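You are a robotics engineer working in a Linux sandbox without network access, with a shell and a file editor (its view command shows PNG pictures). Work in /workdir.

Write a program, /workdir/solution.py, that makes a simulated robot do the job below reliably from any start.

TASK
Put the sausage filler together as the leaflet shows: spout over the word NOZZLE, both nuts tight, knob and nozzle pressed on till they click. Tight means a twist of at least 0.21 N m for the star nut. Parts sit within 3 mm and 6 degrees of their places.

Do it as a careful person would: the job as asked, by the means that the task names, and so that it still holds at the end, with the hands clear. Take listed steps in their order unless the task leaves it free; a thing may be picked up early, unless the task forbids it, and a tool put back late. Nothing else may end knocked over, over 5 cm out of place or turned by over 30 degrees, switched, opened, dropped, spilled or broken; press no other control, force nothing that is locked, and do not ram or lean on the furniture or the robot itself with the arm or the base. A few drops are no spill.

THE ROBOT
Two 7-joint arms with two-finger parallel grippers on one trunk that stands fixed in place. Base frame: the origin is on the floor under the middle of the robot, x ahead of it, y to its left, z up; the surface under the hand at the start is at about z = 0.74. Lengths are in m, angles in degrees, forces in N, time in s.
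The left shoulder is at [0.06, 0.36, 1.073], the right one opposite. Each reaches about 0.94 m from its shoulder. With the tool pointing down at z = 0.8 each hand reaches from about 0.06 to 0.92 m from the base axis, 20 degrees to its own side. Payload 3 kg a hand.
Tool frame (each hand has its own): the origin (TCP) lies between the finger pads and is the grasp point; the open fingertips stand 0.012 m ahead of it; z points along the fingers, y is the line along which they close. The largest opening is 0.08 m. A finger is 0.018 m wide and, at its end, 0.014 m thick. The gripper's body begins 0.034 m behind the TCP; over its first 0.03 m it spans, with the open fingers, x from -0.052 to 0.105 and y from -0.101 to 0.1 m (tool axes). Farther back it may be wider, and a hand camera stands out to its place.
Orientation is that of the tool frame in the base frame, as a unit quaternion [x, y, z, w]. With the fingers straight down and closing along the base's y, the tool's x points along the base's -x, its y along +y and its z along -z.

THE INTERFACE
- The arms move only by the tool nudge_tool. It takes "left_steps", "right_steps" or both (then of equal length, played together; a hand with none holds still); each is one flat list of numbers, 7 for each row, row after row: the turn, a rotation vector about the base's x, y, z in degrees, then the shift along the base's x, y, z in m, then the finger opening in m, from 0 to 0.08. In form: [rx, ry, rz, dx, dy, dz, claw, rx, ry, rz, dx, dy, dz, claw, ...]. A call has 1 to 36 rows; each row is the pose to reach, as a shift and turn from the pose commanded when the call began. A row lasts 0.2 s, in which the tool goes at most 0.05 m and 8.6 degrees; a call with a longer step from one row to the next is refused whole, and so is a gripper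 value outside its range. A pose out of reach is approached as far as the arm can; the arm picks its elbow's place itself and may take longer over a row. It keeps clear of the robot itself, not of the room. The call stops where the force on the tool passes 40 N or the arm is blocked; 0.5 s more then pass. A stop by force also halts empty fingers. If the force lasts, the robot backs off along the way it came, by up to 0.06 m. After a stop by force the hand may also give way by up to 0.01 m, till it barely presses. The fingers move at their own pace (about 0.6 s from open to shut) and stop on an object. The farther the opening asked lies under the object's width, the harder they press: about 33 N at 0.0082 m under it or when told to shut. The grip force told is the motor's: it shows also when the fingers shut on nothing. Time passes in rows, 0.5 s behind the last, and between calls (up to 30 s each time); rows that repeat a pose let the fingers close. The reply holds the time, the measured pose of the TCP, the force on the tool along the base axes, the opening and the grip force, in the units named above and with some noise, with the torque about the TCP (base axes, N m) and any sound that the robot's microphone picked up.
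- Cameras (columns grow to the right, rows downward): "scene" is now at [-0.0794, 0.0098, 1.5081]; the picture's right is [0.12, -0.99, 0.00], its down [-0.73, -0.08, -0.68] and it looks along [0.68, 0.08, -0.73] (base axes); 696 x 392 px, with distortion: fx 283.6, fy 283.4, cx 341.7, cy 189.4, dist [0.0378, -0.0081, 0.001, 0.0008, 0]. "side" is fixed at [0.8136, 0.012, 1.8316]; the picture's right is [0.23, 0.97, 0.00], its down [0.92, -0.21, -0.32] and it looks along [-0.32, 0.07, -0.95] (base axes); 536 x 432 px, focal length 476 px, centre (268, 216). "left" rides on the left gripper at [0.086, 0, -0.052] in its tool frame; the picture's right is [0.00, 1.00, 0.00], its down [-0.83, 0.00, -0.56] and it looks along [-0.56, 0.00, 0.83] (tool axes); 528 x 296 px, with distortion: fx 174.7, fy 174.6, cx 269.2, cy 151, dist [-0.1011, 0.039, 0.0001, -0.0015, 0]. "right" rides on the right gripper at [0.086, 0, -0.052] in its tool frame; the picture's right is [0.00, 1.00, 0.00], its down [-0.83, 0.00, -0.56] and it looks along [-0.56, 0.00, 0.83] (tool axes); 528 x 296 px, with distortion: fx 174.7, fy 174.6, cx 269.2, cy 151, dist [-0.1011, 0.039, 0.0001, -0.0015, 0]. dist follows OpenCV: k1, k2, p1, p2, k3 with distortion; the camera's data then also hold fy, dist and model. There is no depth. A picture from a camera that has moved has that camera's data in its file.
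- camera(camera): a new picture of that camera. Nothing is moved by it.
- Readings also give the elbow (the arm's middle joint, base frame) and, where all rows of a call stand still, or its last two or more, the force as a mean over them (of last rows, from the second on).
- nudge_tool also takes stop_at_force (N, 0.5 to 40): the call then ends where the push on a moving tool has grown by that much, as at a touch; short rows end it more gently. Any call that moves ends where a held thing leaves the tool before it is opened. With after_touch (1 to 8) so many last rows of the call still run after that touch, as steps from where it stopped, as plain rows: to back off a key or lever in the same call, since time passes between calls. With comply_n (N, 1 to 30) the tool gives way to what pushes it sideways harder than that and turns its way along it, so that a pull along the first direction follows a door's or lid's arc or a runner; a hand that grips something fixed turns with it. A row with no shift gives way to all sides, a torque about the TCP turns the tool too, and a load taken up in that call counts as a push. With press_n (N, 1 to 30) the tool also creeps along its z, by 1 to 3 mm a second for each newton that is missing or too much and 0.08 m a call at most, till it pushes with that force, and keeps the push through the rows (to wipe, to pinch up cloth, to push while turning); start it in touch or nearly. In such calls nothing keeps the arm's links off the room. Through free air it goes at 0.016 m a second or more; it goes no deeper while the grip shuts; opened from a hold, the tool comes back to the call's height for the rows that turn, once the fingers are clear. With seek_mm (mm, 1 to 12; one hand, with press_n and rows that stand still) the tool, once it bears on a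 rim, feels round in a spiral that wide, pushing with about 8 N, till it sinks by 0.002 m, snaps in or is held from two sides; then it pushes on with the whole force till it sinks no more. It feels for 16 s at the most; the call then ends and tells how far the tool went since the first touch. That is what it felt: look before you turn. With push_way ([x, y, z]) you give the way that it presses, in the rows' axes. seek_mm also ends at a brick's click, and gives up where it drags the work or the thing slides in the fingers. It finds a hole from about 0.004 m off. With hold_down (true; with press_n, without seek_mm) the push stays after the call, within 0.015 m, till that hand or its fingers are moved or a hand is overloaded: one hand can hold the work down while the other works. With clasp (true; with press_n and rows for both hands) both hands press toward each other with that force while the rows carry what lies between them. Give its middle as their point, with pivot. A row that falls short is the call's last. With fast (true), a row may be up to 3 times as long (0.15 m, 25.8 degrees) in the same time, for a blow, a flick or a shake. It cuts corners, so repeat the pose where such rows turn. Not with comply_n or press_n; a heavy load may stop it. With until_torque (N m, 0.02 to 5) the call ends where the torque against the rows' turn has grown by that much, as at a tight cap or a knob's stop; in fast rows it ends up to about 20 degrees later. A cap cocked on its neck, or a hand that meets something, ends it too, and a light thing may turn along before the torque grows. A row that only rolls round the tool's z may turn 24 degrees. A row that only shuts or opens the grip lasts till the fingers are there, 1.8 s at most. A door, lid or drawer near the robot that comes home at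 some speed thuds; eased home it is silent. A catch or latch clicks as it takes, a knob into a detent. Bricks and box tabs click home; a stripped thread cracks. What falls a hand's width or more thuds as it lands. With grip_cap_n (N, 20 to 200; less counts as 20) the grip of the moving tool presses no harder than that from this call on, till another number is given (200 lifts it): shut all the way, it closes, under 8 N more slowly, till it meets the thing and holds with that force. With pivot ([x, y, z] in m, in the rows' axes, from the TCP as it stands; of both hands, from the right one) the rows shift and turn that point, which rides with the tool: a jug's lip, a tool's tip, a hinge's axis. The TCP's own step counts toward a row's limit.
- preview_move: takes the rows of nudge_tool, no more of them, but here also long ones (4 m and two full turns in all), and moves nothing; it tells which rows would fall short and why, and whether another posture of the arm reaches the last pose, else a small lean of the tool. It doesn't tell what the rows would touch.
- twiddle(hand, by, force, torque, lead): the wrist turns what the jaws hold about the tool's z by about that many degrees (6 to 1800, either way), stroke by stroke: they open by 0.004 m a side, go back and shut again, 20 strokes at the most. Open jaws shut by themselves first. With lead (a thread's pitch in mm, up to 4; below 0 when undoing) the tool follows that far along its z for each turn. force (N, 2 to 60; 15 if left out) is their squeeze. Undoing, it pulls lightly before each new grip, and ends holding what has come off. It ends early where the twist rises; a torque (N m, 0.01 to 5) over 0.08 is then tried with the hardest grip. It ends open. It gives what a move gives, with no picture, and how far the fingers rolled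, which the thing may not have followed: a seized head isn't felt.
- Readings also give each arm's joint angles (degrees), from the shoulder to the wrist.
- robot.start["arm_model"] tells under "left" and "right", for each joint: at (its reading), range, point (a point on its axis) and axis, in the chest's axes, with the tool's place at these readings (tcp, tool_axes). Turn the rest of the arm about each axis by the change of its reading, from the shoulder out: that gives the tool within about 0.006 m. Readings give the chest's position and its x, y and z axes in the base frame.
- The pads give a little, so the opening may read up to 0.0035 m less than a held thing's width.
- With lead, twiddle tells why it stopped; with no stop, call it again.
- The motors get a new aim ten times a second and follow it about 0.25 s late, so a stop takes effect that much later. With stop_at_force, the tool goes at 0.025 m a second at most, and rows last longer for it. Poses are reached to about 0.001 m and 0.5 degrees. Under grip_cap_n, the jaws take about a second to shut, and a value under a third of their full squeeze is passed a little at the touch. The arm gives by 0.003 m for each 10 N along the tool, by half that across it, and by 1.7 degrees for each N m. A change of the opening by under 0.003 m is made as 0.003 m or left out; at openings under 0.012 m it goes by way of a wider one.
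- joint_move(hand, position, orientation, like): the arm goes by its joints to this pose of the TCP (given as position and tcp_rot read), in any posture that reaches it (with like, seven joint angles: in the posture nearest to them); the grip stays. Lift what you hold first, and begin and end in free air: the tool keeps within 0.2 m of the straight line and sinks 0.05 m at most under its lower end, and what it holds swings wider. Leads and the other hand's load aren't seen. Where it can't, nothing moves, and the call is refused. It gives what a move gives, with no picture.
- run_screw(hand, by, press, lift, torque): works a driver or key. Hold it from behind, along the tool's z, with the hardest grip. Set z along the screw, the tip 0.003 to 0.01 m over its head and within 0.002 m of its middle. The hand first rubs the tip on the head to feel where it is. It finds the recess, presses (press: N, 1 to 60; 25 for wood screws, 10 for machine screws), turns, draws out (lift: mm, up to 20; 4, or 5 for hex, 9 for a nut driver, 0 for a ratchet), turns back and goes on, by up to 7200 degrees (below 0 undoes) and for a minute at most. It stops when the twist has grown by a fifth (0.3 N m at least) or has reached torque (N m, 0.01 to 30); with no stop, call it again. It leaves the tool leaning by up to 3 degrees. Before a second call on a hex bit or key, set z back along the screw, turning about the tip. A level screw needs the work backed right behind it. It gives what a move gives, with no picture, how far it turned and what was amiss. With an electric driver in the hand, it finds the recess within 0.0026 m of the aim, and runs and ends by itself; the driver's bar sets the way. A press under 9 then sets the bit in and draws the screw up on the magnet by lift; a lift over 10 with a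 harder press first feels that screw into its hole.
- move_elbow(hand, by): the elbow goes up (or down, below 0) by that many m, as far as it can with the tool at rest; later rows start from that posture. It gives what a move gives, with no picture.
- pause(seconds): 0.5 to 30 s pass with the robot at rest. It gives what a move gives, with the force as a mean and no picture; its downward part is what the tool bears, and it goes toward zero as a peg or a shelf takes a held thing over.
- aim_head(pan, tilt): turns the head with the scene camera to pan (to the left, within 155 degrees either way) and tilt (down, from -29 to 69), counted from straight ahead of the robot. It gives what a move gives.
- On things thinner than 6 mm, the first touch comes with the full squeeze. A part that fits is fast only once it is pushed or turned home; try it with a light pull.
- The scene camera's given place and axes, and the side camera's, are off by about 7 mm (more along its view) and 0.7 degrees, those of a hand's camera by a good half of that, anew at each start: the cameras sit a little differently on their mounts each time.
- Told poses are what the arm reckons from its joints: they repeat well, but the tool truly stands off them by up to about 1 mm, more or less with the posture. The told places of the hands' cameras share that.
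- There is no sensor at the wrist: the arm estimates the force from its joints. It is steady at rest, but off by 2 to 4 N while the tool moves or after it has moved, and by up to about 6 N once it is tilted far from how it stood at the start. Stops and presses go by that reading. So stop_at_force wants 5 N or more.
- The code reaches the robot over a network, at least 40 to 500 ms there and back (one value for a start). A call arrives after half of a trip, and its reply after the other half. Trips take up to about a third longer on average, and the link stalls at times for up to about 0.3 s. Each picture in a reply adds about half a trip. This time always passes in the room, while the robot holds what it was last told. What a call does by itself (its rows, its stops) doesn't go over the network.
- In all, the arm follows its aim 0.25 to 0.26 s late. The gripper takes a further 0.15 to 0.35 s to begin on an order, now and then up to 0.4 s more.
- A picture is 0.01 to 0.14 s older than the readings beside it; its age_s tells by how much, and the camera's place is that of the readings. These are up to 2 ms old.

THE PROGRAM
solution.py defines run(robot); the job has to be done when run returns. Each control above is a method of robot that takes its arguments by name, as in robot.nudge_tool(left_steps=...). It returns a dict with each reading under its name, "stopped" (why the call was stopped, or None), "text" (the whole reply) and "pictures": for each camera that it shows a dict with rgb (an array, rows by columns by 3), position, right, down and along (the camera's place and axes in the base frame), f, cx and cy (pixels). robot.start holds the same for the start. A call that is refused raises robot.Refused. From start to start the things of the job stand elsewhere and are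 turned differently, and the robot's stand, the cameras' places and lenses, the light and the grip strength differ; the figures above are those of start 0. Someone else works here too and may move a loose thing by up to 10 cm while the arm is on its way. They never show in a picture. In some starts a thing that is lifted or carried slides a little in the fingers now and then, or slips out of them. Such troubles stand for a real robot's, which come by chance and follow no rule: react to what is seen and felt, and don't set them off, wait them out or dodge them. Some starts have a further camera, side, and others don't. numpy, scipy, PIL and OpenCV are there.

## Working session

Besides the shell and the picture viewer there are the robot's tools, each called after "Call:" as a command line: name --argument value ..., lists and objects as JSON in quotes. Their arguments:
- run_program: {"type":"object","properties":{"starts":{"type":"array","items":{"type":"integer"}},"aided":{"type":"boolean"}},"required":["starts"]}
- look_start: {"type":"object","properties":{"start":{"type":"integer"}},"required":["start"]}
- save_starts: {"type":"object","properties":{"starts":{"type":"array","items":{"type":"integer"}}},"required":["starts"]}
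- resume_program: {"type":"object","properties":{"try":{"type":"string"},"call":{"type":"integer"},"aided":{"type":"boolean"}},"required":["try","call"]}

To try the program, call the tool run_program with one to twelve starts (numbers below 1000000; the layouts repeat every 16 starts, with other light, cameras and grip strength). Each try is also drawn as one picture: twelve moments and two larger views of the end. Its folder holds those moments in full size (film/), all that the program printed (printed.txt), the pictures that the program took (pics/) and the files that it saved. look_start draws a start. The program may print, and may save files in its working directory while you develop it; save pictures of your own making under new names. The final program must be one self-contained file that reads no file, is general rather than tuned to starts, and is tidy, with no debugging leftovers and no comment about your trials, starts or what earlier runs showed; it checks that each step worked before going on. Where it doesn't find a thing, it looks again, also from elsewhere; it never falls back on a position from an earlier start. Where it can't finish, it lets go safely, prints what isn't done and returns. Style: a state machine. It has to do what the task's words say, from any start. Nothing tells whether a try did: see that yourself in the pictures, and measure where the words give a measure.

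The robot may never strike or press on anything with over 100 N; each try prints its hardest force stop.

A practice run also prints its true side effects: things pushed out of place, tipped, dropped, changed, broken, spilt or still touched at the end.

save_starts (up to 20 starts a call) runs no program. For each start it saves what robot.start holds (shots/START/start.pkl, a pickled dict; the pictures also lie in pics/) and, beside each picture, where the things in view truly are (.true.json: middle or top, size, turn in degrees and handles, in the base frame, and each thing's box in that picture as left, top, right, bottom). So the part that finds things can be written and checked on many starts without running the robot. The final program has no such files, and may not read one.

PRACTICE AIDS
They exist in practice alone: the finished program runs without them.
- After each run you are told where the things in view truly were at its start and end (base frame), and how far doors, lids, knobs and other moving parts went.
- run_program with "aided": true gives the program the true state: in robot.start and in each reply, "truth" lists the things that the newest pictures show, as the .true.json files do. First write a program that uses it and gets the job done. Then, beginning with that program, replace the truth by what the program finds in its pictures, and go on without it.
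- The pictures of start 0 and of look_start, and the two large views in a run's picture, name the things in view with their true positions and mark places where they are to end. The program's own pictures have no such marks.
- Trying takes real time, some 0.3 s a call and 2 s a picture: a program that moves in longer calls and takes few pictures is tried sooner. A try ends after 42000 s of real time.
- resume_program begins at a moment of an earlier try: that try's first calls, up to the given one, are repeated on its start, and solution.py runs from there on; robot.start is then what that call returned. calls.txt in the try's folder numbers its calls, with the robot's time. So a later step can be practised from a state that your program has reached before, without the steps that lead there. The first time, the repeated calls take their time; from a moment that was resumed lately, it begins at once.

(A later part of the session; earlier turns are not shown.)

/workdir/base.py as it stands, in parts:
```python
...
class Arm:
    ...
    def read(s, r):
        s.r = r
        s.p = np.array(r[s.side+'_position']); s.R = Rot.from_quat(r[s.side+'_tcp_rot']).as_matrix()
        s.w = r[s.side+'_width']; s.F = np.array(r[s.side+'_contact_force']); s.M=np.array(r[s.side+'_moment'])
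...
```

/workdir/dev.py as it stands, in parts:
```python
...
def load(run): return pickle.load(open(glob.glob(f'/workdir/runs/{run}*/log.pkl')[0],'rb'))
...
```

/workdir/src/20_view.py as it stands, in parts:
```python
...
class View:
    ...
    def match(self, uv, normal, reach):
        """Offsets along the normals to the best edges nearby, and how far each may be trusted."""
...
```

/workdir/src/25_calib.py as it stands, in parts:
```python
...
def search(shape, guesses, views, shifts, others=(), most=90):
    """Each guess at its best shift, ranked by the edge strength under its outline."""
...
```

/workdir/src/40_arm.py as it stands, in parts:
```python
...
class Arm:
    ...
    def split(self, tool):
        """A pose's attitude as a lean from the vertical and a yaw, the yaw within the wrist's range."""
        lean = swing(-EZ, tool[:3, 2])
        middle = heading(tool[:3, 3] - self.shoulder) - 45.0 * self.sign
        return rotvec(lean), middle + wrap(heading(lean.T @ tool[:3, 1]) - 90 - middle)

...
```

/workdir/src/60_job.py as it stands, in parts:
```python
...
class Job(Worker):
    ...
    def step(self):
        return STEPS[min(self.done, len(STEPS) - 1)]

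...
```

```bash
cd /workdir && python3 sm.py 032 | sed -n '/start51/,$p' | cut -c1-260 | head -60; awk '/== PICK step5/{p=1} p' runs/032_start51/log.txt | cut -c1-220 | head -150
```

```text
032_start51 SEARCH:nozzle | 0:head/l room50 L(0.26 z-0.2 yaw1.0) PINCH | 1:ring/l room50 L(0.32 z-0.1) | 2:barrel/l room50 L(0.23 z-0.1) | 3:plunger/l room50 lean15 L(0.38 z0.9) | 4:bar/r room50 L(0.22 z-0.8) | 5:bush/r room26 seek <thud> L(0.05 z9.4) SEARCH:b
== PICK step5 bush right direct=True cost8.4 room26 lean0 w28
#266 t446 nud r  p[ 477.6 -213.8  879.4] F[1.3, -1.3, -0.8] w0.0471  
#267 camera right [70]
  follow bush [0.6, 0.6] [ 476.5 -214.3  752.6] ax[ 0. -0.  1.] yaw0.2 
#268 t447 nud r  p[ 477.2 -213.2  839.7] F[-0.3, -3.2, -0.6] w0.0471  
#269 camera right [71]
  follow bush [0.59, 0.58] [ 476.4 -214.4  752.6] ax[ 0. -0.  1.] yaw0.6 
#270 t449 nud r  p[ 477.1 -214.5  805. ] F[1.0, -0.6, 0.7] w0.0471  
#271 camera right [72]
  follow bush [0.57, 0.58] [ 476.4 -214.4  752.6] ax[ 0. -0.  1.] yaw1.2 
#272 t450 nud r stop_at_force=10 p[ 476.8 -213.4  804.5] F[1.0, -0.9, 0.8] w0.0471  
#273 t451 nud r stop_at_force=10 p[ 478.1 -214.4  804.7] F[0.5, -0.3, 0.4] w0.0471  
#274 t454 nud r stop_at_force=7.0 p[ 476.3 -214.2  780.1] F[0.8, -1.3, 1.4] w0.0471  
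#275 t455 nud r  p[ 476.4 -214.3  780.2] F[1.0, -1.4, 1.5] w0.0269  
#276 t457 nud r stop_at_force=11 p[ 476.6 -213.6  804.7] F[0.7, -2.1, -1.8] w0.0269  
#277 camera right [73]
  load 0.63 [-2.6 -0.  28.7] ax[ 0.006 -0.001 -1.   ] yaw-150.2 
== AIM step5 bush
#279 t465 nud r  p[ 633.8  -21.5 1018.4] F[1.4, -2.8, -1.0] w0.0269  
#280 camera right [74]
  load 0.60 [-3.1  0.1 28.9] ax[ 0.011 -0.002 -1.   ] yaw-150.2 
  stand True [0.43, 0.45] [694.6 -19.7 752.9] ax[0. 0. 1.] yaw-0.3 
  stand True [0.44, 0.45] [694.6 -19.7 752.8] ax[0. 0. 1.] yaw-0.3 
  base [694.8 -20.2 807.3] ax[-0.  0.  1.] yaw-0.5
#281 t469 nud r stop_at_force=10 p[ 694.7  -21.8 1018.1] F[0.2, -1.5, -0.1] w0.0269  
#282 t470 nud r stop_at_force=10 p[ 694.5  -23.1 1013.8] F[0.3, -1.1, 0.4] w0.0269  
#283 t471 nud r stop_at_force=10 p[ 693.5  -21.4 1012.8] F[0.5, -2.3, -0.1] w0.0269  
#284 camera right [75]
  load 0.57 [-3.3  0.1 29. ] ax[ 0.012 -0.004 -1.   ] yaw-150.3 
  stand True [0.41, 0.41] [694.9 -19.4 752.7] ax[-0.  0.  1.] yaw-0.3 
  stand True [0.43, 0.43] [694.9 -19.5 752.5] ax[-0.  0.  1.] yaw-0.3 
  base [695.1 -20.  807. ] ax[-0.  0.  1.] yaw-0.4
#285 t473 nud r stop_at_force=10 p[ 694.7  -21.4 1007.2] F[0.0, -1.9, 0.4] w0.0269  
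#286 t474 nud r stop_at_force=10 p[ 693.8  -22.8 1007.2] F[0.4, -2.3, -0.1] w0.0269  
#287 camera right [76]
  load 0.58 [-3.1  0.1 28.9] ax[ 0.011 -0.005 -1.   ] yaw-150.1 
  stand True [0.41, 0.41] [694.9 -19.3 752.4] ax[-0.  0.  1.] yaw-0.3 
  stand True [0.43, 0.43] [695.  -19.4 752.2] ax[-0.  0.  1.] yaw-0.3 
  base [695.2 -20.  806.7] ax[-0. -0.  1.] yaw-0.4
== INSERT step5 bush
#288 t476 nud r stop_at_force=10 p[ 693.6  -21.5 1005.9] F[1.1, -2.8, -0.3] w0.0269  
#289 t477 nud r stop_at_force=10 p[ 694.6  -22.  1005.3] F[0.6, -2.7, -0.4] w0.0269  
#290 t479 nud r stop_at_force=7.0 p[ 695.   -21.7 1002.2] F[0.2, -3.2, 1.9] w0.0269  stopped in row 6 (right hand): TOUCH
  left 59.5 [0.7 0.3]
#291 t484 nud r press_n=8.0 seek_mm=4 p[694.9 -24.4 994. ] F[-0.2, -2.4, 2.0] w0.0267  the right tool went since the first touch: [-0.0003, -0.0026, -0.0085] | stopped in row 15 (right hand): it sank and bears again, or 
#292 t485 nud r  p[694.9 -24.3 994. ] F[-0.3, -2.5, 1.6] w0.0267  
#293 camera right [77]
  load 0.56 [-12.4  -0.2  24.7] ax[ 0.578  0.01  -0.816] yaw-143.7 
  left 55.3 [5.6 5.4]
  left 55.3 [5.6 5.4]
#294 t488 nud r press_n=22.0 p[695.7 -25.  992.6] F[-5.9, -7.2, 21.0] w0.0265  
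#295 t491 nud r press_n=22.0 p[695.6 -25.3 992.1] F[-4.3, -8.1, 21.4] w0.0267  
#296 t492 nud r  p[695.8 -25.3 992.3] F[-1.4, -4.8, 4.7] w0.0267  
#297 camera right [78]
  load 0.57 [-17.8  -0.9  19.5] ax[ 0.839  0.046 -0.542] yaw-129.7 
#298 t494 nud r  p[695.8 -25.5 992.3] F[0.5, -1.9, 0.9] w0.0406  heard: thud
#299 t497 nud r stop_at_force=12 p[ 695.   -24.  1034.9] F[1.7, -1.4, -0.1] w0.0406  
== CHECK step5 bush
#300 camera right [79]
#302 t501 nud r  p[ 703.2  -33.6 1040. ] F[1.4, -3.6, 0.0] w0.0796  
#303 camera right [80]
#305 t504 nud r  p[ 688.   -34.2 1039. ] F[2.5, -2.3, 0.0] w0.0796  
#306 camera right [81]
  stand True [0.44, 0.44] [695.1 -19.  752.1] ax[-0.  0.  1.] yaw-0.1 
  locate bush 0.05 off [-0.4 -0.2  9.4] ax[ 0.004 -0.013  1.   ] yaw-0.1 3
  check PLAN 
== PLAN step5 after call 306
== SEARCH step5 bush
#308 t512 nud r  p[ 620.5 -579.7 1070.3] F[1.7, -1.9, -1.5] w0.0796  
#310 t517 nud l  p[ 700.3   61.8 1001.4] F[0.0, -0.8, 1.6] w0.0796  
#311 camera left [82]
#313 t520 nud l  p[ 630.9   22.5 1001.7] F[0.5, -1.7, -0.4] w0.0796  
#314 camera left [83]
#316 t525 nud l  p[ 687.9  -39.3 1012.9] F[0.9, 0.6, 1.1] w0.0796  
#317 camera left [84]
#319 t531 nud l  p[ 633.7  -57.1 1002.3] F[0.0, 1.3, 0.8] w0.0796  
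#320 t532 nud l  p[ 630.5  -58.  1001. ] F[-0.3, 0.2, -1.1] w0.0796  
#321 camera left [85]
#323 t539 nud l  p[ 619.4  580.8 1069.3] F[-1.6, 0.0, 1.1] w0.0796  
#325 t542 nud r  p[ 553.2 -149.7  868.2] F[1.6, -3.5, -0.2] w0.0796  
#326 camera right [86]
#328 t546 nud r  p[ 545.9 -136.3  868.3] F[0.5, -3.3, -0.4] w0.0796  
#329 camera right [87]
#331 t551 nud r  p[ 544.4 -107.3  864.5] F[2.4, -1.7, 0.9] w0.0796  
#332 camera right [88]
  closely bush True 0.32 [ 560.1 -136.2  743.1] ax[-0. -0.  1.] yaw-1.4 
== PLAN step5 after call 332
== PICK step5 bush right direct=True cost8.6 room21 lean0 w28
#334 t557 nud r  p[ 560.9 -135.3  870. ] F[-0.1, -0.1, -0.1] w0.0465  
#335 camera right [89]
  follow bush [0.56, 0.49] [ 559.9 -136.6  743.1] ax[-0. -0.  1.] yaw-1.7 
#336 t559 nud r  p[ 560.2 -135.9  829.8] F[0.8, -3.0, -0.3] w0.0465  
#337 camera right [90]
  follow bush [0.47, 0.47] [ 559.8 -136.6  743.1] ax[-0. -0.  1.] yaw-2.6 
#338 t560 nud r  p[ 560.5 -136.5  795.2] F[1.4, -1.6, 0.2] w0.0465  
#339 camera right [91]
  follow bush [0.43, 0.43] [ 559.3 -136.6  743.1] ax[-0. -0.  1.] yaw-3.5 
#340 t561 nud r stop_at_force=10 p[ 560.5 -135.6  794.9] F[1.2, -2.3, 0.1] w0.0465  
#341 t562 nud r stop_at_force=10 p[ 559.6 -135.6  796.2] F[2.0, -2.5, -0.5] w0.0465  
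#342 t565 nud r stop_at_force=7.0 p[ 560.2 -136.5  770.5] F[1.6, -2.3, 0.1] w0.0465  
#343 t567 nud r  p[ 560.  -136.2  770.6] F[1.9, -2.8, -0.2] w0.0268  
#344 t569 nud r stop_at_force=11 p[ 560.3 -136.7  795.4] F[2.1, -2.6, -2.7] w0.0268  
#345 camera right [92]
  load 0.41 [-4.6 -0.2 22.5] ax[ 0.422  0.002 -0.906] yaw179.7 
== AIM step5 bush
#347 t578 nud r  p[657.  -84.7 991. ] F[0.4, -3.1, -2.7] w0.0268  
#348 t580 nud r  p[ 675.9  -75.6 1010.6] F[2.7, -2.3, -1.8] w0.0268  
#349 camera right [93]
  load 0.38 [-3.7 -0.1 21.8] ax[ 0.423  0.001 -0.906] yaw179.6 
  stand True [0.49, 0.5] [694.3 -18.8 752.1] ax[-0.  0.  1.] yaw-0.1 
  stand True [0.5, 0.5] [694.3 -18.8 752.1] ax[-0.  0.  1.] yaw-0.1 
  base [694.6 -19.4 806.6] ax[-0. -0.  1.] yaw-0.2
#350 t584 nud r stop_at_force=10 p[ 688.6  -17.4 1010. ] F[3.2, -2.8, -1.2] w0.0268  
#351 t585 nud r stop_at_force=10 p[ 690.2  -17.5 1005.1] F[2.9, -2.7, -0.1] w0.0268  
#352 t586 nud r stop_at_force=10 p[ 689.4  -17.5 1004.9] F[4.0, -3.2, -0.5] w0.0268  
#353 camera right [94]
  load 0.38 [-3.2 -0.1 21.4] ax[ 0.425  0.004 -0.905] yaw179.9 
  stand True [0.43, 0.44] [694.4 -18.8 752. ] ax[-0.  0.  1.] yaw-0.1 
  stand True [0.47, 0.47] [694.3 -18.7 751.8] ax[-0.  0.  1.] yaw-0.1 
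  base [694.6 -19.3 806.3] ax[-0. -0.  1.] yaw-0.2
#354 t588 nud r stop_at_force=10 p[688.9 -17.  998.3] F[3.8, -3.5, -0.1] w0.0268  
#355 t589 nud r stop_at_force=10 p[688.6 -16.9 998.3] F[3.0, -2.9, -0.7] w0.0268  
#356 camera right [95]
  load 0.36 [-2.6 -0.1 21.1] ax[ 0.426  0.006 -0.904] yaw-179.8 
  stand True [0.45, 0.45] [694.5 -19.1 751.7] ax[-0.  0.  1.] yaw-0.1 
  stand True [0.47, 0.47] [694.3 -18.8 751.6] ax[0. 0. 1.] yaw-0.1 
  base [694.6 -19.4 806.1] ax[ 0. -0.  1.] yaw-0.2
== INSERT step5 bush
#357 t592 nud r stop_at_force=10 p[688.9 -17.5 996.7] F[3.1, -3.0, -0.3] w0.0268  
#358 t593 nud r stop_at_force=10 p[688.9 -17.4 996.4] F[3.0, -3.2, 0.1] w0.0268  
#359 t595 nud r stop_at_force=7.0 p[689.2 -17.  990.2] F[2.8, -1.9, 1.8] w0.0268  stopped in row 8 (right hand): TOUCH
  left 56.6 [ 0.6 -0.1]
  left 56.6 [ 0.6 -0.1]
  left 56.6 [ 0.6 -0.1]
#360 t598 nud r press_n=22.0 p[686.5 -15.4 948. ] F[-5.9, -2.1, 2.3] w0.0265  
#361 t600 nud r press_n=22.0 p[686.5 -14.6 946.1] F[-8.8, -6.2, 21.6] w0.0264  
#362 t603 nud r press_n=22.0 p[686.6 -14.4 946.1] F[-8.3, -5.7, 21.4] w0.0264  
#363 t604 nud r  p[686.7 -14.8 946.2] F[-2.6, 0.1, 3.9] w0.0264  
#364 camera right [96]
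  load 0.26 [-7.5 -0.6 32.5] ax[ 0.565  0.003 -0.825] yaw179.8 
#365 t606 nud r  p[686.5 -14.8 946.1] F[1.8, -2.4, 0.3] w0.0404  
#366 t609 nud r stop_at_force=12 p[670.6 -11.6 984.7] F[3.9, -2.4, -1.5] w0.0404  
== CHECK step5 bush
#367 camera right [97]
#369 t612 nud r  p[ 702.3  -33.9 1039. ] F[1.9, -2.3, -1.1] w0.08  
#370 camera right [98]
#372 t616 nud r  p[ 687.2  -33.3 1039.6] F[2.4, -2.5, 0.4] w0.08  
#373 camera right [99]
  stand True [0.44, 0.44] [695.  -19.2 751.6] ax[0. 0. 1.] yaw0.2 
  locate bush 0.13 off [-2.1  0.1  6.3] ax[-0.008 -0.001  1.   ] yaw0.0 3
```

```bash
cd /workdir && cat > t47.py <<'EOF'
import glob,re,sys,numpy as np
from collections import defaultdict
rows=defaultdict(list)
for f in sorted(glob.glob('runs/03[012]_start*/log.txt')):
    L=open(f).read().split('\n')
    i=0
    while i<len(L):
        m=re.match(r'== PICK step(\d) (\w+) (\w+) direct=True.* lean(-?\d+)',L[i])
        if m:
            loads=[];seek=None;j=i+1;ins=False;left=None
            while j<len(L) and not re.match(r'== (CHECK|PLAN|RECOVER|SET_DOWN)',L[j]):
                if L[j].startswith('== INSERT'):
                    if ins: break
                    ins=True
                mm=re.match(r'\s+load ([\d.]+) \[([^\]]*)\]',L[j])
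                if mm and not ins: loads.append(np.array(mm.group(2).split(),float))
                ms=re.search(r'since the first touch: \[([^\]]*)\]',L[j])
                if ms and seek is None: seek=np.array(ms.group(1).split(','),float)*1000
                j+=1
            if loads and ins: rows[m.group(2)].append((f[5:16],m.group(3)[0],int(m.group(4)),loads[0],loads[-1],seek))
        i+=1
np.set_printoptions(precision=1,suppress=True)
for k in sys.argv[1:]:
    print(k)
    for r in rows[k]: print('  ',*r)
EOF
python3 t47.py bush nut | cut -c1-120 | head -130
```

```text
bush
   030_start16 l 0 [-0.7 -0.1 27.9] [-1.7 -0.3 28.5] None
   030_start17 r 0 [-1.6 -0.  26.5] [-2.1  0.  26.9] None
   030_start19 r 0 [-0.7 -0.1 28.4] [-1.5 -0.  28.8] None
   030_start21 r 0 [ 0.2 -0.  25.1] [ 0.9  0.1 25.6] [ 1.2 -0.1 -7. ]
   030_start23 r 0 [-1.3 -0.1 28.2] [-1.8 -0.1 28.4] None
   030_start24 l 0 [-1.7  0.3 27.3] [-1.9  0.9 27.2] None
   030_start25 l 0 [-1.8 -0.1 28.4] [-2.8 -0.1 29. ] None
   030_start26 l 0 [-2.1  0.  28.6] [-3.6 -0.1 29.5] None
   031_start28 l 0 [-1.7  0.1 26.9] [-2.3 -0.  26.9] None
   031_start30 r 0 [-1.  -0.1 27.3] [-1.1 -0.1 27.3] None
   031_start31 l 0 [-1.  -0.2 28. ] [-1.8 -0.2 28.5] None
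   031_start32 l 0 [-0.4  0.1 27.8] [-1.   0.1 28.1] None
   031_start33 r 0 [-1.3 -0.  27.3] [-2.5  0.1 28.2] None
   031_start34 l 0 [-1.3 -0.  27.3] [-2.  -0.  27.8] None
   031_start35 r 0 [-1.8 -0.  27.4] [-2.2  0.1 27.5] None
   031_start36 r 0 [-1.4  0.  28. ] [-1.9  0.1 28.3] None
   031_start37 r 0 [-1.3 -0.1 28.2] [-2.2  0.  29. ] None
   031_start38 l 0 [-0.8 -0.  27.7] [-1.2 -0.  27.7] None
   031_start39 r 0 [-1.4  0.2 28.5] [-2.   0.1 28.8] None
   032_start40 l 0 [-2.2  0.4 28.4] [-2.2  0.8 28.2] [ 0.6 -0.5 -7.1]
   032_start41 l 0 [-1.7  0.1 27.3] [-2.5  0.  27.6] None
   032_start42 l 0 [-1.5 -0.  28.1] [-2.3 -0.1 28.4] None
   032_start43 r 0 [-1.1 -0.1 27.7] [-1.7 -0.  28. ] None
   032_start44 l 0 [-1.4  0.  27.6] [-1.9 -0.  27.8] None
   032_start45 r 0 [-1.3  0.  28.2] [-1.9  0.2 28.7] None
   032_start46 r 0 [-0.7 -0.  28.7] [-1.9  0.1 29.4] None
   032_start47 l 0 [-1.2 -0.1 27.5] [-1.7 -0.  27.9] None
   032_start48 l 0 [-1.6  0.  28.1] [-2.4 -0.1 28.5] None
   032_start49 r 0 [-1.8  0.  27.7] [-2.7  0.  28.3] None
   032_start50 l 0 [ 7.  -0.2 18. ] [ 6.9  0.5 18.2] [ 0.   1.7 -2.9]
   032_start51 r 0 [-2.6 -0.  28.7] [-3.1  0.1 28.9] [-0.3 -2.6 -8.5]
   032_start51 r 0 [-4.6 -0.2 22.5] [-2.6 -0.1 21.1] None
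   032_start51 l 0 [-1.  -0.1 27.6] [-1.8 -0.1 28.1] [  3.   -0.4 -50.2]
nut
   030_start16 r 0 [-0.6  0.  23.5] [-0.9  0.1 23.8] [-0.7 -2.1 -7.9]
   030_start16 r 0 [-0.2  0.1 23.6] [-1.   0.  24.1] None
   030_start17 r 0 [ 0.2 -0.1 22.9] [ 0.6  0.1 22.8] [-1.  -0.5 -7.3]
   030_start17 r 0 [ 0.7 -0.1 22.9] [ 1.  -0.  22.8] None
   030_start19 r 0 [-1.2  0.1 23.6] [-1.6  0.1 23.9] [-0.8 -1.6 -7.5]
   030_start19 l 0 [ 0.4  0.1 23.6] [-0.1  0.  23.8] [-1.2  1.9 -7.5]
   030_start21 r 0 [ 1.3 -0.2 20.5] [ 2.7 -0.  19.7] None
   030_start21 l 0 [ 3.1 -0.1 18.3] [ 3.  -0.1 18.4] None
   030_start23 r 0 [-1.   0.1 23.6] [-1.1  0.2 23.6] [-2.3 -3.  -8.6]
   030_start23 r 0 [-1.2 -0.  24.1] [-1.5 -0.1 24.3] None
   030_start24 r 0 [-0.9 -0.  24.1] [-0.9  0.2 24.2] [-0.3 -1.7 -7.7]
   030_start24 r 0 [-1.3 -0.1 23.9] [-3.   0.  24.9] None
   030_start25 r 0 [-0.5  0.1 24.2] [-1.   0.3 24.9] [-0.9 -1.7 -7.9]
   030_start25 r 0 [-1.   0.  24.5] [-1.9  0.2 25.1] None
   030_start26 r 0 [-0.1  0.1 24.6] [-0.3  0.2 24.7] [-0.4 -3.9 -8.8]
   030_start26 r 0 [-0.7  0.1 24.4] [-3.3  0.1 24.8] None
   031_start28 r 0 [ 0.   0.  23.4] [ 0.4  0.1 23.2] [-0.2 -3.7 -8.7]
   031_start28 l 0 [ 0.5 -0.1 22.6] [-0.1 -0.1 23.1] None
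   031_start30 r 0 [ 0.6  0.1 22.3] [ 0.9  0.1 22.1] [-1.6 -2.8 -8.6]
   031_start30 l 0 [ 0.4  0.1 23.2] [ 0.3  0.1 23.2] None
   031_start31 r 0 [-0.7 -0.  24.4] [-0.8  0.1 24.5] [-0.9 -3.1 -8.7]
   031_start31 l 0 [-0.3  0.  23.9] [-1.2  0.1 24.2] None
   031_start32 r 0 [-0.5  0.1 24.3] [-0.4  0.1 24.3] [-1.4 -2.9 -8.6]
   031_start32 r 0 [-0.9 -0.1 24.5] [-1.2 -0.1 24.7] None
   031_start33 r 0 [-0.   0.  23.4] [ 0.   0.1 23.5] [-0.2 -1.7 -7.6]
   031_start33 r 0 [ 0.  -0.1 23.5] [-0.2  0.  23.7] None
   031_start34 r 0 [-1.5  0.1 23.8] [-1.3  0.  23.8] [-0.8 -1.6 -7.5]
   031_start34 r 0 [-0.1  0.  24.8] [-0.6  0.  25.1] None
   031_start35 r 0 [ 0.1 -0.2 23.3] [ 0.6 -0.1 23.9] [-2.1 -2.6 -8.7]
   031_start35 r 0 [-0.5 -0.2 23.5] [-0.7 -0.2 23.6] None
   031_start36 r 0 [-0.3 -0.1 23.3] [-0.3  0.1 23.4] [-0.9 -1.9 -8.1]
   031_start36 r 0 [ 0.5 -0.1 23.1] [ 0.5 -0.  23.1] None
   031_start37 r 0 [-0.5  0.  23.2] [ 0.1 -0.1 23. ] None
   031_start37 r 0 [-0.8  0.1 24. ] [-1.2  0.1 24.2] None
   031_start38 r 0 [-1.  -0.  23.8] [-1.   0.  23.8] None
   031_start38 l 0 [-0.1  0.  23.4] [-0.3  0.  23.2] [-1.2  1.2 -7. ]
   031_start39 r 0 [-0.7  0.  23.5] [-0.6  0.1 23.4] [-0.9 -1.3 -7.3]
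   031_start39 r 0 [-0.3 -0.1 23.8] [-0.5 -0.  23.9] None
   032_start40 r 0 [-0.8  0.  23.4] [-0.6  0.1 23.3] [-0.2 -3.7 -8.6]
   032_start40 r 0 [ 0.3  0.  23.8] [ 0.2  0.  24. ] [-0.5 -1.  -7. ]
   032_start41 r 0 [ 0.7 -0.  23.3] [ 0.8  0.  23.3] [-0.9 -3.2 -8.7]
   032_start41 r 0 [ 0.5 -0.  24.1] [ 0.5 -0.  24.2] [-0.6 -0.3 -7. ]
   032_start42 r 0 [-0.6  0.  23.7] [-0.1 -0.  23.5] [-0.7 -3.7 -8.7]
   032_start42 r 0 [ 0.5 -0.  23.7] [ 0.1  0.1 23.9] None
   032_start43 r 0 [ 0.5 -0.  23.4] [ 0.6 -0.  23.5] [-1.  -1.4 -7.8]
   032_start43 r 0 [ 0.5 -0.  23.2] [ 0.2 -0.1 23.3] None
   032_start44 r 0 [ 0.4  0.2 23.4] [ 0.9  0.  23.3] [-0.3 -4.1 -8.7]
   032_start44 l 0 [-0.4  0.  23.6] [-0.8 -0.  23.8] [-1.5  0.9 -7.5]
   032_start45 r 0 [-0.6 -0.1 23.4] [-0.2 -0.1 23.3] [-0.7 -3.2 -8.7]
   032_start45 l 0 [ 0.7 -0.4 22.7] [ 0.4 -0.2 22.8] [-0.8  1.2 -7.2]
   032_start46 r 0 [-0.1  0.  24.1] [-0.3  0.1 24.5] [-0.4 -1.7 -7.7]
   032_start46 l 0 [-0.3  0.1 22.9] [-0.8  0.1 23.3] None
   032_start47 r 0 [ 0.7  0.  23.7] [ 0.7  0.1 23.8] [-1.6 -2.7 -8.6]
   032_start47 l 0 [ 0.5 -0.  22.6] [-0.1 -0.  22.9] [-1.2  1.6 -7.6]
   032_start48 r 0 [ 0.6  0.1 23.9] [ 0.8  0.1 23.9] [-0.7 -3.  -8.6]
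   032_start48 r 0 [ 0.2  0.  23.8] [ 0.2 -0.  23.8] None
   032_start49 r 0 [ 0.4  0.  24. ] [-0.1  0.2 24.4] [-1.3 -2.9 -8.6]
   032_start49 r 0 [-0.3  0.  22.7] [-0.9 -0.  23. ] None
```

```bash
cd /workdir && cat src/30_scene.py && sed -n '/^def leeway/,$p' src/20_view.py
```

```text
# ---------------------------------------------------------------- room to move

def box(x0, x1, y0, y1, z0, z1):
    """A box from its bounds in mm, as the pose of its middle and its half extents."""
    return at_mm((x0 + x1) / 2, (y0 + y1) / 2, (z0 + z1) / 2), np.abs([x1 - x0, y1 - y0, z1 - z0]) * MM / 2


def drum(radius, z0, z1, frame=np.eye(4)):
    """A cylinder along the frame's z, in mm. It serves wherever a box does."""
    return frame @ at_mm(0, 0, (z0 + z1) / 2), np.array([radius, abs(z1 - z0) / 2]) * MM


def placed(t, boxes):
    return [(t @ middle, half) for middle, half in boxes]


def gap(points, boxes):
    """The least distance from the points to the boxes, below zero inside them; 0.05 at the most."""
    least = 0.05
    for middle, half in boxes:
        out = np.abs((points - middle[:3, 3]) @ middle[:3, :3])
        out = (out if len(half) == 3 else np.c_[np.hypot(out[:, 0], out[:, 1]), out[:, 2]]) - half
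        far = out.max(1)
        near = far < least
        if near.any():
            least = min(least, np.min(np.linalg.norm(np.maximum(out[near], 0), axis=1) + np.minimum(far[near], 0)))
    return least


def wires(boxes):
    """Points along the boxes' edges."""
    return np.vstack([apply(middle, BOX_EDGES * half if len(half) == 3 else DRUM_EDGES * half[[0, 0, 1]])
                      for middle, half in boxes])


BOX_EDGES = np.unique([np.roll([s, a, b], k) for k in range(3) for a in (-1, 1) for b in (-1, 1)
                       for s in np.linspace(-1, 1, 7)], axis=0)
DRUM_EDGES = np.array([level(a) + EZ * z for a in range(0, 360, 20) for z in (-1, 0, 1)])
FINGERTIP = 12 * MM
FINGER_BOXES = [(-9, 9, 0, 15, -5, 12), (-10, 10, 0, 22, -14, -5), (-11, 11, 0, 27, -42, -14)]
HAND_BOXES = [box(-17, 17, -102, 102, -46, -34.5), box(-26, 26, -102, 102, -92, -44), box(-32, 32, -102, 102, -105, -88),
              box(-52, 0, -16, 16, -92, -45), box(74, 107, -14, 14, -92, -49), box(0, 100, -14, 14, -110, -72),
              box(-45, 45, -90, 90, -150, -100)]
WRIST_BOXES = [drum(46, -295, -100), box(0, 88, -45, 45, -262, -158)]
FOREARM_BOXES = [drum(53, -50, 95, at_mm(0, 0, 0, turn(EX, -90))), drum(42, 95, 130, at_mm(0, 0, 0, turn(EX, -90))),
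                 box(-42, 42, 40, 122, 0, 180), drum(58, 180, 330)]
# Nearer than this there is no table, only the robot itself.
TABLE_EDGE = 0.22
LEAFLET_FACE = (at_mm(-96.5, 0, 0, turn(EY, 20)) @ at_mm(15, 0, 141), np.array([15, 210, 141]) * MM)


class Thing:
    """A part or a fixture, where it was last seen."""

    def __init__(self, kind, place):
        self.kind, self.shape, self.pose = kind, SHAPES[kind], place
        self.sure, self.held, self.fell = True, False, False
        self.failed = []

    @property
    def middle(self):
        return apply(self.pose, self.shape.middle)

    @property
    def tilt(self):
        return angle(self.pose[:3, 2], EZ)

    @property
    def square(self):
        """Whether it stands or lies as it does on a level floor."""
        return self.tilt < 1 or abs(self.tilt - LYING.get(self.kind, 0)) < 0.5


def resting(kind, tilt, yaw, where=(0.0, 0.0, 0.0)):
    """The part at this tilt toward this heading, with its middle over the point and its lowest spot level with it."""
    shape = SHAPES[kind]
    rotation = turn(EZ, yaw) @ turn(EY, tilt) @ turn(EZ, 180 if tilt else 0)
    foot = np.r_[(rotation @ shape.middle)[:2], (shape.points @ rotation[2]).min()]
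    return pose(np.asarray(where) - foot, rotation)


def robot_side_up(part):
    """The part's pose; for the barrel, which is the same either way round, the one that is easiest to stand up."""
    axis = part.pose[:3, 2]
    if part.kind == "barrel" and axis @ (EZ - 0.3 * EX) < 0:
        return part.pose @ pose(EZ * part.shape.high[2], turn(EX, 180))
    return part.pose


class Scene:
    """What is known of the work place."""

    def __init__(self, board, leaflet, stand):
        self.board, self.stand = board, Thing("stand", stand)
        self.fixtures, self.loose, self.fitted = [Thing("leaflet", leaflet)], [], [self.stand]
        self.floors = placed(board, [box(-160, 160, -430, 430, -50, 0), box(-900, 900, -900, 900, -200, -12)])
        self.walls = placed(leaflet, [LEAFLET_FACE])
        self.board_top = board[2, 3]
        self.table_top = self.board_top + SHAPES["board"].low[2]
        self.rods_cleared = self.board_top + 0.215
        self.struck_at = self.board_top
        self.bounds = np.array([TABLE_EDGE, board[1, 3] - 0.6]), board[:2, 3] + [0.34, 0.6]

    def within_board(self, points):
        """How far the points lie within the board's edge, seen from above."""
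        return np.min(SHAPES["board"].high[:2] - np.abs(apply(inverse(self.board), points)[..., :2]), -1)

    def others(self, *without):
        return [(thing.shape, thing.pose) for thing in self.fixtures + self.fitted + self.loose
                if thing.pose is not None and not thing.held and thing not in without]

    def cloud(self, *without):
        return np.vstack([apply(place, shape.cloud) for shape, place in self.others(*without)])

    def grounded(self, kind, place):
        """The pose of a part that stands upright or lies at length, set on the floor under it."""
        middle, tilt = apply(place, SHAPES[kind].middle), angle(place[:3, 2], EZ)
        floors = [self.board_top if self.within_board(middle) > 0 else self.table_top]
        if abs(tilt - LYING.get(kind, -90)) < 4:
            lying = resting(kind, LYING[kind], heading(place[:3, 2]), (*middle[:2], floors[0]))
            return lying if np.linalg.norm(apply(lying, SHAPES[kind].middle) - middle) < 3.5 * MM else place
        if f"{kind} rests" in SHAPES:
            away = min([flat(thing.middle - middle) for thing in self.fixtures if thing.kind == f"{kind} rests"], default=0.02)
            floors = floors * bool(away > 0.01) + [self.board_top + SHAPES[f"{kind} rests"].high[2]] * bool(away < 0.05)
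        rise = min(np.array(floors) - place[2, 3], key=abs)
        return raised(place, rise) if tilt < 1 and -6 * MM < rise < 4.5 * MM else place

    def drop(self, part):
        """Takes it that the part has fallen from its pose to somewhere about there."""
        part.pose = raised(part.pose, self.board_top - apply(part.pose, part.shape.cloud)[:, 2].min())
        part.sure, part.fell = False, True

    def unknown_top(self):
        """How high something may stand at a place that isn't known."""
        return max([self.struck_at] + [self.board_top + thing.shape.high[2] for thing in self.loose
                                       if not (thing.sure or thing.held)])

    def loose_top(self):
        """The height of the tallest loose part. An empty hand crosses above it, wherever it may stand by now."""
        return max([self.unknown_top()] + [apply(thing.pose, thing.shape.cloud)[:, 2].max() for thing in self.loose
                                           if thing.pose is not None])

    def base(self, step):
        return next(thing for thing in self.fitted if thing.kind == step.base)

    def seat(self, step):
        return self.base(step).pose @ step.seat

    def move_stand(self, place):
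        change = place @ inverse(self.stand.pose)
        for thing in self.fitted:
            thing.pose = rigid(change @ thing.pose)

    def after(self, steps, parts):
        """The scene as it will be once these parts are fitted."""
        later = copy.copy(self)
        later.loose, later.fitted = [thing for thing in self.loose if thing not in parts], list(self.fitted)
        for step in steps:
            later.fitted.append(Thing(step.kind, later.seat(step)))
        return later


def leeway(shift, degrees, axes=None):
    """The information matrix of a pose known to these spreads along and about the axes."""
    spread = np.r_[np.broadcast_to(shift, 3), np.radians(np.broadcast_to(degrees, 3))]
    frame = np.kron(np.eye(2), np.eye(3) if axes is None else axes)
    return frame @ np.diag(spread ** -2.0) @ frame.T


def fit(shape, guess, views, prior, others=(), reaches=(5, 4, 3, 2, 1.5, 1.2), most=240, pivot=None):
    """Moves the part from the guess till its edges lie on those in the views."""
    pivot = shape.middle if pivot is None else pivot
    place = guess
    for reach in reaches:
        centre = apply(place, pivot)
        away = np.r_[centre - apply(guess, pivot), rotvec(place[:3, :3] @ guess[:3, :3].T)]
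        rows, misses, trusts = [], [], []
        for view in views:
            points, uv, normal, _ = outline_in(view, shape, place, others, most)
            if len(points) < 6:
                continue
            miss, trust = view.match(uv, normal, reach)
            slope = np.stack([np.sum((view.project(points + 1e-4 * e) - uv) * normal, 1) for e in np.eye(3)], 1) * 1e4
            rows.append(np.c_[slope, np.cross(points - centre, slope)])
            misses.append(miss)
            trusts.append(trust)
        if not rows:
            break
        rows, misses, trusts = np.vstack(rows), np.concatenate(misses), np.concatenate(trusts)
        step = np.zeros(6)
        for _ in range(4):
            weight = trusts / (1 + ((misses - rows @ step) / (0.35 * reach)) ** 2) / max(reach / 1.5, 1) ** 2
            step = np.linalg.solve(rows.T * weight @ rows + prior, rows.T * weight @ misses - prior @ away)
        place = shifted(turned(place, Rotation.from_rotvec(step[3:]).as_matrix(), centre), step[:3])
    return rigid(place)


def agreement(shape, place, views, others=(), most=240):
    """From 0 to 1: how much of the part's visible edge lies on edges in the views."""
    total = count = 0.0
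    for view in views:
        points, uv, normal, rim = outline_in(view, shape, place, others, most)
        if len(points):
            miss, trust = view.match(uv, normal, 1.5)
            weight = np.where(rim, 1.0, 0.5)
            total += np.sum(weight * np.sqrt(trust) * np.exp(-0.5 * (miss / 0.8) ** 2))
            count += weight.sum()
    return total / (count + 5)
```

```bash
cd /workdir && python3 - <<'EOF'
import json,glob
f=glob.glob('shots/0/pics/*scene*.true.json')[0]
d=json.load(open(f))
for t in (d if isinstance(d,list) else d.get('things',d)):
    print(str(t)[:230])
EOF
python3 - <<'EOF'
import glob,re,sys,numpy as np
sys.argv=['x']
exec(open('/workdir/t47.py').read())
for k,v in rows.items():
    a=np.array([r[3] for r in v]);b=np.array([r[4] for r in v])
    print(k,len(v),'first med',np.median(a,0),'last med',np.median(b,0),'mad',np.median(np.abs(b-np.median(b,0)),0),'seeks',sum(r[5] is not None for r in v))
EOF
```

```text
{'name': 'outlet head', 'centre': [0.599, 0.25, 0.775], 'size': [0.069, 0.047, 0.09], 'yaw': -90.0, 'tilt': 90, 'foot_top_z': [0.752, 0.799], 'box': [287, 170, 307, 195]}
{'name': 'sealing ring', 'centre': [0.445, 0.25, 0.762], 'size': [0.06, 0.06, 0.005], 'yaw': -90.0, 'tilt': 0, 'foot_top_z': [0.76, 0.765], 'box': [277, 212, 296, 227]}
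{'name': 'filler barrel', 'centre': [0.562, 0.452, 0.804], 'size': [0.06, 0.06, 0.105], 'yaw': 8.0, 'tilt': 0, 'foot_top_z': [0.752, 0.857], 'box': [222, 163, 248, 196]}
{'name': 'plunger', 'centre': [0.673, 0.441, 0.835], 'size': [0.052, 0.052, 0.167], 'yaw': -85.0, 'tilt': 0, 'foot_top_z': [0.752, 0.919], 'box': [241, 133, 260, 174]}
{'name': 'cross bar', 'centre': [0.62, -0.25, 0.772], 'size': [0.14, 0.036, 0.012], 'yaw': -90.0, 'tilt': 0, 'foot_top_z': [0.766, 0.778], 'box': [419, 184, 461, 197]}
{'name': 'guide bush', 'centre': [0.455, 0.078, 0.762], 'size': [0.028, 0.028, 0.02], 'yaw': 57.0, 'tilt': 0, 'foot_top_z': [0.752, 0.772], 'box': [336, 217, 344, 226]}
{'name': 'star nut', 'centre': [0.598, -0.121, 0.763], 'size': [0.032, 0.03, 0.022], 'yaw': -30.0, 'tilt': 0, 'foot_top_z': [0.752, 0.773], 'box': [397, 189, 406, 198]}
{'name': 'star nut', 'centre': [0.471, -0.075, 0.763], 'size': [0.032, 0.03, 0.022], 'yaw': -2.0, 'tilt': 0, 'foot_top_z': [0.752, 0.773], 'box': [383, 217, 394, 227]}
{'name': 'plunger knob', 'centre': [0.614, -0.391, 0.767], 'size': [0.044, 0.044, 0.03], 'yaw': 55.0, 'tilt': 0, 'foot_top_z': [0.752, 0.782], 'box': [476, 189, 490, 202]}
{'name': 'filling nozzle', 'centre': [0.445, -0.245, 0.763], 'size': [0.026, 0.026, 0.085], 'yaw': -27.0, 'tilt': 95, 'foot_top_z': [0.746, 0.78], 'box': [434, 223, 450, 247]}
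{'name': 'filler stand', 'centre': [0.595, 0.03, 0.846], 'size': [0.18, 0.11, 0.188], 'yaw': -90.0, 'tilt': 0, 'foot_top_z': [0.752, 0.94], 'box': [332, 151, 384, 206]}
{'name': 'grey chopping board', 'centre': [0.535, 0.03, 0.753], 'size': [0.86, 0.32, 0.026], 'yaw': -90.0, 'tilt': 0, 'foot_top_z': [0.74, 0.766], 'box': [218, 166, 501, 263]}
{'name': 'leaflet', 'centre': [0.839, -0.001, 0.873], 'size': [0.42, 0.193, 0.265], 'yaw': -87.0, 'tilt': 0, 'foot_top_z': [0.74, 1.005], 'box': [317, 84, 435, 170]}
head 39 first med [-1.  31.9 48.4] last med [ 0.7 31.7 48.5] mad [0.2 0.1 0.3] seeks 9
ring 35 first med [ -0.9 -25.9  14.8] last med [ -0.9 -25.9  14.9] mad [0.2 0.1 0.4] seeks 0
barrel 33 first med [-0.2 -0.1 98.2] last med [ 0.   0.  98.2] mad [0.5 0.2 0.3] seeks 0
plunger 33 first med [ -0.3  -0.1 160.3] last med [ -0.4  -0.1 160.2] mad [0.7 0.1 1.2] seeks 0
bar 34 first med [34.2  0.1 15.9] last med [34.3  0.  16.2] mad [0.3 0.1 0.6] seeks 3
bush 33 first med [-1.3  0.  27.7] last med [-1.9  0.  28.2] mad [0.3 0.1 0.5] seeks 5
nut 58 first med [-0.1  0.  23.6] last med [-0.2  0.  23.8] mad [0.7 0.1 0.5] seeks 33
knob 29 first med [ 0.1  0.  22. ] last med [ 0.   0.1 21.8] mad [0.7 0.1 0.5] seeks 0
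nozzle 32 first med [-16.4   0.   12.3] last med [-16.1  -0.1  12.2] mad [0.5 0.1 0.7] seeks 20
```

```bash
cd /workdir && python3 sm.py 032 | grep -E 'start5[01]' | fold -w 240; grep -n "==" runs/032_start50/log.txt | sed -n '1,30p' | tr '\n' ' '
```

```text
032_start50 SEARCH:bush SEARCH:nozzle | 0:head/l room50 SEARCH:head | 0:head/l room26 L(0.35 z-0.2 yaw0.6) PINCH | 1:ring/l room36 L(0.32 z6.6) | 2:barrel/l room19 L(0.26 z0.) | 3:plunger/l room50 lean15 L(0.42 z-0.8) | 4:bar/r room27 L(0.2
4 z0.) | 5:bush/r/relay room13 lean15 SET_DOWN !!the bush slipped out of the fingers RECOVER SEARCH:bush | 5:bush/l room49 seek AIM seek AIM seek AIM SET_DOWN SEARCH:bush SEARCH:bush SEARCH:bush SEARCH:bush GIVE_UP
032_start51 SEARCH:nozzle | 0:head/l room50 L(0.26 z-0.2 yaw1.0) PINCH | 1:ring/l room50 L(0.32 z-0.1) | 2:barrel/l room50 L(0.23 z-0.1) | 3:plunger/l room50 lean15 L(0.38 z0.9) | 4:bar/r room50 L(0.22 z-0.8) | 5:bush/r room26 seek <thud> L
(0.05 z9.4) SEARCH:bush | 5:bush/r room21 L(0.13 z6.3) SEARCH:bush | 5:bush/l/relay room5 SET_DOWN SEARCH:bush | 5:bush/l/relay room31 lean25 SET_DOWN SEARCH:bush | 5:bush/l room42 seek L(0.24 z10.8) PRESS L(0.25 z10.5) PRESS L(0.28 z10.4) 
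PRESS L(0.25 z10.9) GIVE_UP
1:== SURVEY step0  46:== PLAN step0 after call 29 47:== SEARCH step0 bush 57:== PLAN step0 after call 40 58:== SEARCH step0 nozzle 67:== PLAN step0 after call 50 68:== PICK step0 head left direct=True cost5.7 room50 lean0 w5 79:== PLAN step0 after call 59 80:== SEARCH step0 head 95:== PLAN step0 after call 78 96:== PICK step0 head left direct=True cost5.7 room26 lean0 w5 112:== AIM step0 head 135:== INSERT step0 head 149:== CHECK step0 head 159:== PINCH step0 head 170:== PLAN step1 after call 130 171:== PICK step1 ring left direct=True cost8.2 room36 lean0 w7 190:== AIM step1 ring 214:== INSERT step1 ring 223:== CHECK step1 ring 233:== PLAN step2 after call 173 234:== PICK step2 barrel left direct=True cost4.5 room19 lean0 w60 251:== AIM step2 barrel 274:== INSERT step2 barrel 286:== CHECK step2 barrel 296:== PLAN step3 after call 214 297:== PICK step3 plunger left direct=True cost5.1 room50 lean15 w10 315:== AIM step3 plunger 338:== INSERT step3 plunger 356:== CHECK step3 plunger 
```

```bash
cd /workdir && awk '/== PLAN step5 after call 373/{p=1} p' runs/032_start51/log.txt | grep -v camera | grep -E '==|closely|follow|load|locate|heard|stopped' | cut -c1-170 | head -90; grep -n "== PLAN step5" runs/032_start5[01]/log.txt; grep -n closely runs/032_start50/log.txt
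```

```text
== PLAN step5 after call 373
== SEARCH step5 bush
  closely bush True 0.24 [677.1 -15.4 937.1] ax[ 0.972 -0.233 -0.044] yaw-61.5 
  closely bush False 0.12 [251.5 233.5 755.7] ax[ 0.416 -0.909  0.026] yaw52.0 
  closely bush True 0.18 [816.3 -67.8 750.2] ax[-0.939  0.01   0.343] yaw0.1 
== PLAN step5 after call 499
== PICK step5 bush left direct=False cost20.6 room5 lean0 w28
  follow bush [0.54, 0.54] [678.1 -15.7 936.6] ax[ 0.968 -0.252 -0.011] yaw-91.0 
  follow bush [0.54, 0.56] [678.3 -16.  936.4] ax[ 0.97  -0.244 -0.008] yaw-94.3 
  follow bush [0.54, 0.56] [678.5 -16.2 936.7] ax[ 0.973 -0.227 -0.044] yaw-61.2 
  load 0.55 [15.3  0.2  6.7] ax[-0.998 -0.017  0.054] yaw-136.8 
== SET_DOWN step5 bush
  load 0.52 [15.4  0.4  6.5] ax[-0.998 -0.03   0.06 ] yaw-139.1 
  load 0.51 [15.4  0.5  6.3] ax[-0.997 -0.036  0.071] yaw-143.5 
#520 t854 nud l stop_at_force=6 p[550.2  60.1 773.7] F[-1.1, 0.5, 1.6] w0.027  stopped in row 11 (left hand): TOUCH
== PLAN step5 after call 523
== SEARCH step5 bush
  closely bush True 0.33 [574.5  65.  761.2] ax[-0.865  0.319  0.388] yaw2.5 
== PLAN step5 after call 532
== PICK step5 bush left direct=False cost9.6 room31 lean25 w28
  follow bush [0.66, 0.66] [574.7  65.2 760.4] ax[-0.845  0.312  0.434] yaw1.1 
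  follow bush [0.72, 0.73] [574.7  65.3 760.3] ax[-0.84   0.309  0.446] yaw1.2 
  follow bush [0.63, 0.63] [574.6  65.4 760.6] ax[-0.842  0.315  0.439] yaw0.6 
  load 0.59 [-12.    0.   15.3] ax[ 0.747 -0.003 -0.665] yaw166.1 
== SET_DOWN step5 bush
  load 0.65 [-11.9  -0.1  15.1] ax[ 0.749  0.003 -0.662] yaw166.4 
  load 0.64 [-11.9  -0.1  15. ] ax[ 0.752  0.01  -0.66 ] yaw166.9 
#554 t937 nud l stop_at_force=6 p[658.  162.6 770.9] F[-0.2, -0.6, -1.4] w0.0267  stopped in row 11 (left hand): TOUCH
== PLAN step5 after call 557
== SEARCH step5 bush
  closely bush True 0.4 [655.3 157.4 752.6] ax[-0. -0.  1.] yaw67.8 
== PLAN step5 after call 566
== PICK step5 bush left direct=True cost9.1 room42 lean0 w28
  follow bush [0.56, 0.56] [654.8 157.6 752.6] ax[-0. -0.  1.] yaw67.8 
  follow bush [0.62, 0.64] [655.1 157.5 752.6] ax[-0.  0.  1.] yaw67.4 
  follow bush [0.65, 0.65] [655.2 157.4 752.6] ax[-0.  0.  1.] yaw66.9 
  load 0.66 [-1.  -0.1 27.6] ax[ 0.017  0.001 -1.   ] yaw75.3 
== AIM step5 bush
  load 0.65 [-1.8 -0.1 28.1] ax[ 0.021  0.001 -1.   ] yaw75.2 
  load 0.61 [-1.8 -0.  28.1] ax[ 0.022  0.002 -1.   ] yaw75.3 
  load 0.63 [-1.8 -0.1 28.1] ax[ 0.021  0.002 -1.   ] yaw75.3 
== INSERT step5 bush
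#591 t995 nud l stop_at_force=7.0 p[ 696.8  -19.4 1001.3] F[0.1, -1.6, -0.6] w0.0267  stopped in row 8 (left hand): TOUCH
#592 t1007 nud l press_n=8.0 seek_mm=4 p[700.  -20.3 951.1] F[-0.7, 0.6, 0.4] w0.0267  the left tool went since the first touch: [0.003, -0.0004, -0.0502] | stopped in ro
  load 0.52 [-1.4 -0.2 27.7] ax[ 0.03   0.003 -1.   ] yaw75.4 
  load 0.54 [-1.3 -0.2 26.9] ax[ 0.035  0.004 -0.999] yaw75.5 
== CHECK step5 bush
  locate bush 0.24 off [ 4.3  0.5 10.8] ax[-0.002  0.004  1.   ] yaw29.7 3
== PRESS step5 bush
#613 t1041 nud r stop_at_force=7.0 p[701.  -19.7 955.9] F[0.7, -1.8, -0.3] w0.0139  stopped in row 15 (right hand): TOUCH
== CHECK step5 bush
  locate bush 0.25 off [ 4.7  1.3 10.5] ax[-0.021 -0.016  1.   ] yaw29.7 3
== PRESS step5 bush
#628 t1066 nud r stop_at_force=7.0 p[700.6 -18.9 956.4] F[1.6, -1.6, -0.2] w0.0144  stopped in row 15 (right hand): TOUCH
== CHECK step5 bush
  locate bush 0.28 off [ 4.7  1.6 10.4] ax[-0.028 -0.033  0.999] yaw30.1 3
== PRESS step5 bush
#643 t1091 nud r stop_at_force=7.0 p[699.9 -18.8 956.6] F[1.6, -2.7, 0.1] w0.014  stopped in row 15 (right hand): TOUCH
== CHECK step5 bush
  locate bush 0.25 off [ 4.8  1.7 10.9] ax[-0.031 -0.035  0.999] yaw30.3 3
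== GIVE_UP step5 bush
runs/032_start50/log.txt:427:== PLAN step5 after call 300
runs/032_start50/log.txt:452:== PLAN step5 after call 318
runs/032_start50/log.txt:472:== PLAN step5 after call 343
runs/032_start50/log.txt:606:== PLAN step5 after call 418
runs/032_start50/log.txt:616:== PLAN step5 after call 428
runs/032_start50/log.txt:626:== PLAN step5 after call 438
runs/032_start50/log.txt:636:== PLAN step5 after call 448
runs/032_start50/log.txt:646:== PLAN step5 after call 458
runs/032_start51/log.txt:390:== PLAN step5 after call 264
runs/032_start51/log.txt:457:== PLAN step5 after call 306
runs/032_start51/log.txt:477:== PLAN step5 after call 332
runs/032_start51/log.txt:542:== PLAN step5 after call 373
runs/032_start51/log.txt:632:== PLAN step5 after call 499
runs/032_start51/log.txt:663:== PLAN step5 after call 523
runs/032_start51/log.txt:672:== PLAN step5 after call 532
runs/032_start51/log.txt:703:== PLAN step5 after call 557
runs/032_start51/log.txt:712:== PLAN step5 after call 566
56:  closely bush True 0.36 [ 602.  -383.8  754.4] ax[1.    0.01  0.022] yaw117.4 
66:  closely nozzle True 0.53 [ 424.  -211.7  767.5] ax[ 0.347 -0.933 -0.096] yaw-69.6 
94:  closely head True 0.34 [447.6 166.4 752.5] ax[ 0. -0.  1.] yaw-1.5 
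471:  closely bush True 0.38 [489.3 115.4 743.5] ax[-0.  0.  1.] yaw2.0 
615:  closely bush True 0.39 [496.6 107.7 771.8] ax[ 0.014  0.007 -1.   ] yaw60.2 
625:  closely bush True 0.38 [496.7 107.7 771.5] ax[ 0.    -0.008 -1.   ] yaw59.2 
635:  closely bush True 0.39 [496.7 107.7 771.5] ax[-0.012 -0.004 -1.   ] yaw59.6 
645:  closely bush True 0.4 [496.8 107.7 771.6] ax[-0.007 -0.015 -1.   ] yaw60.7 
```

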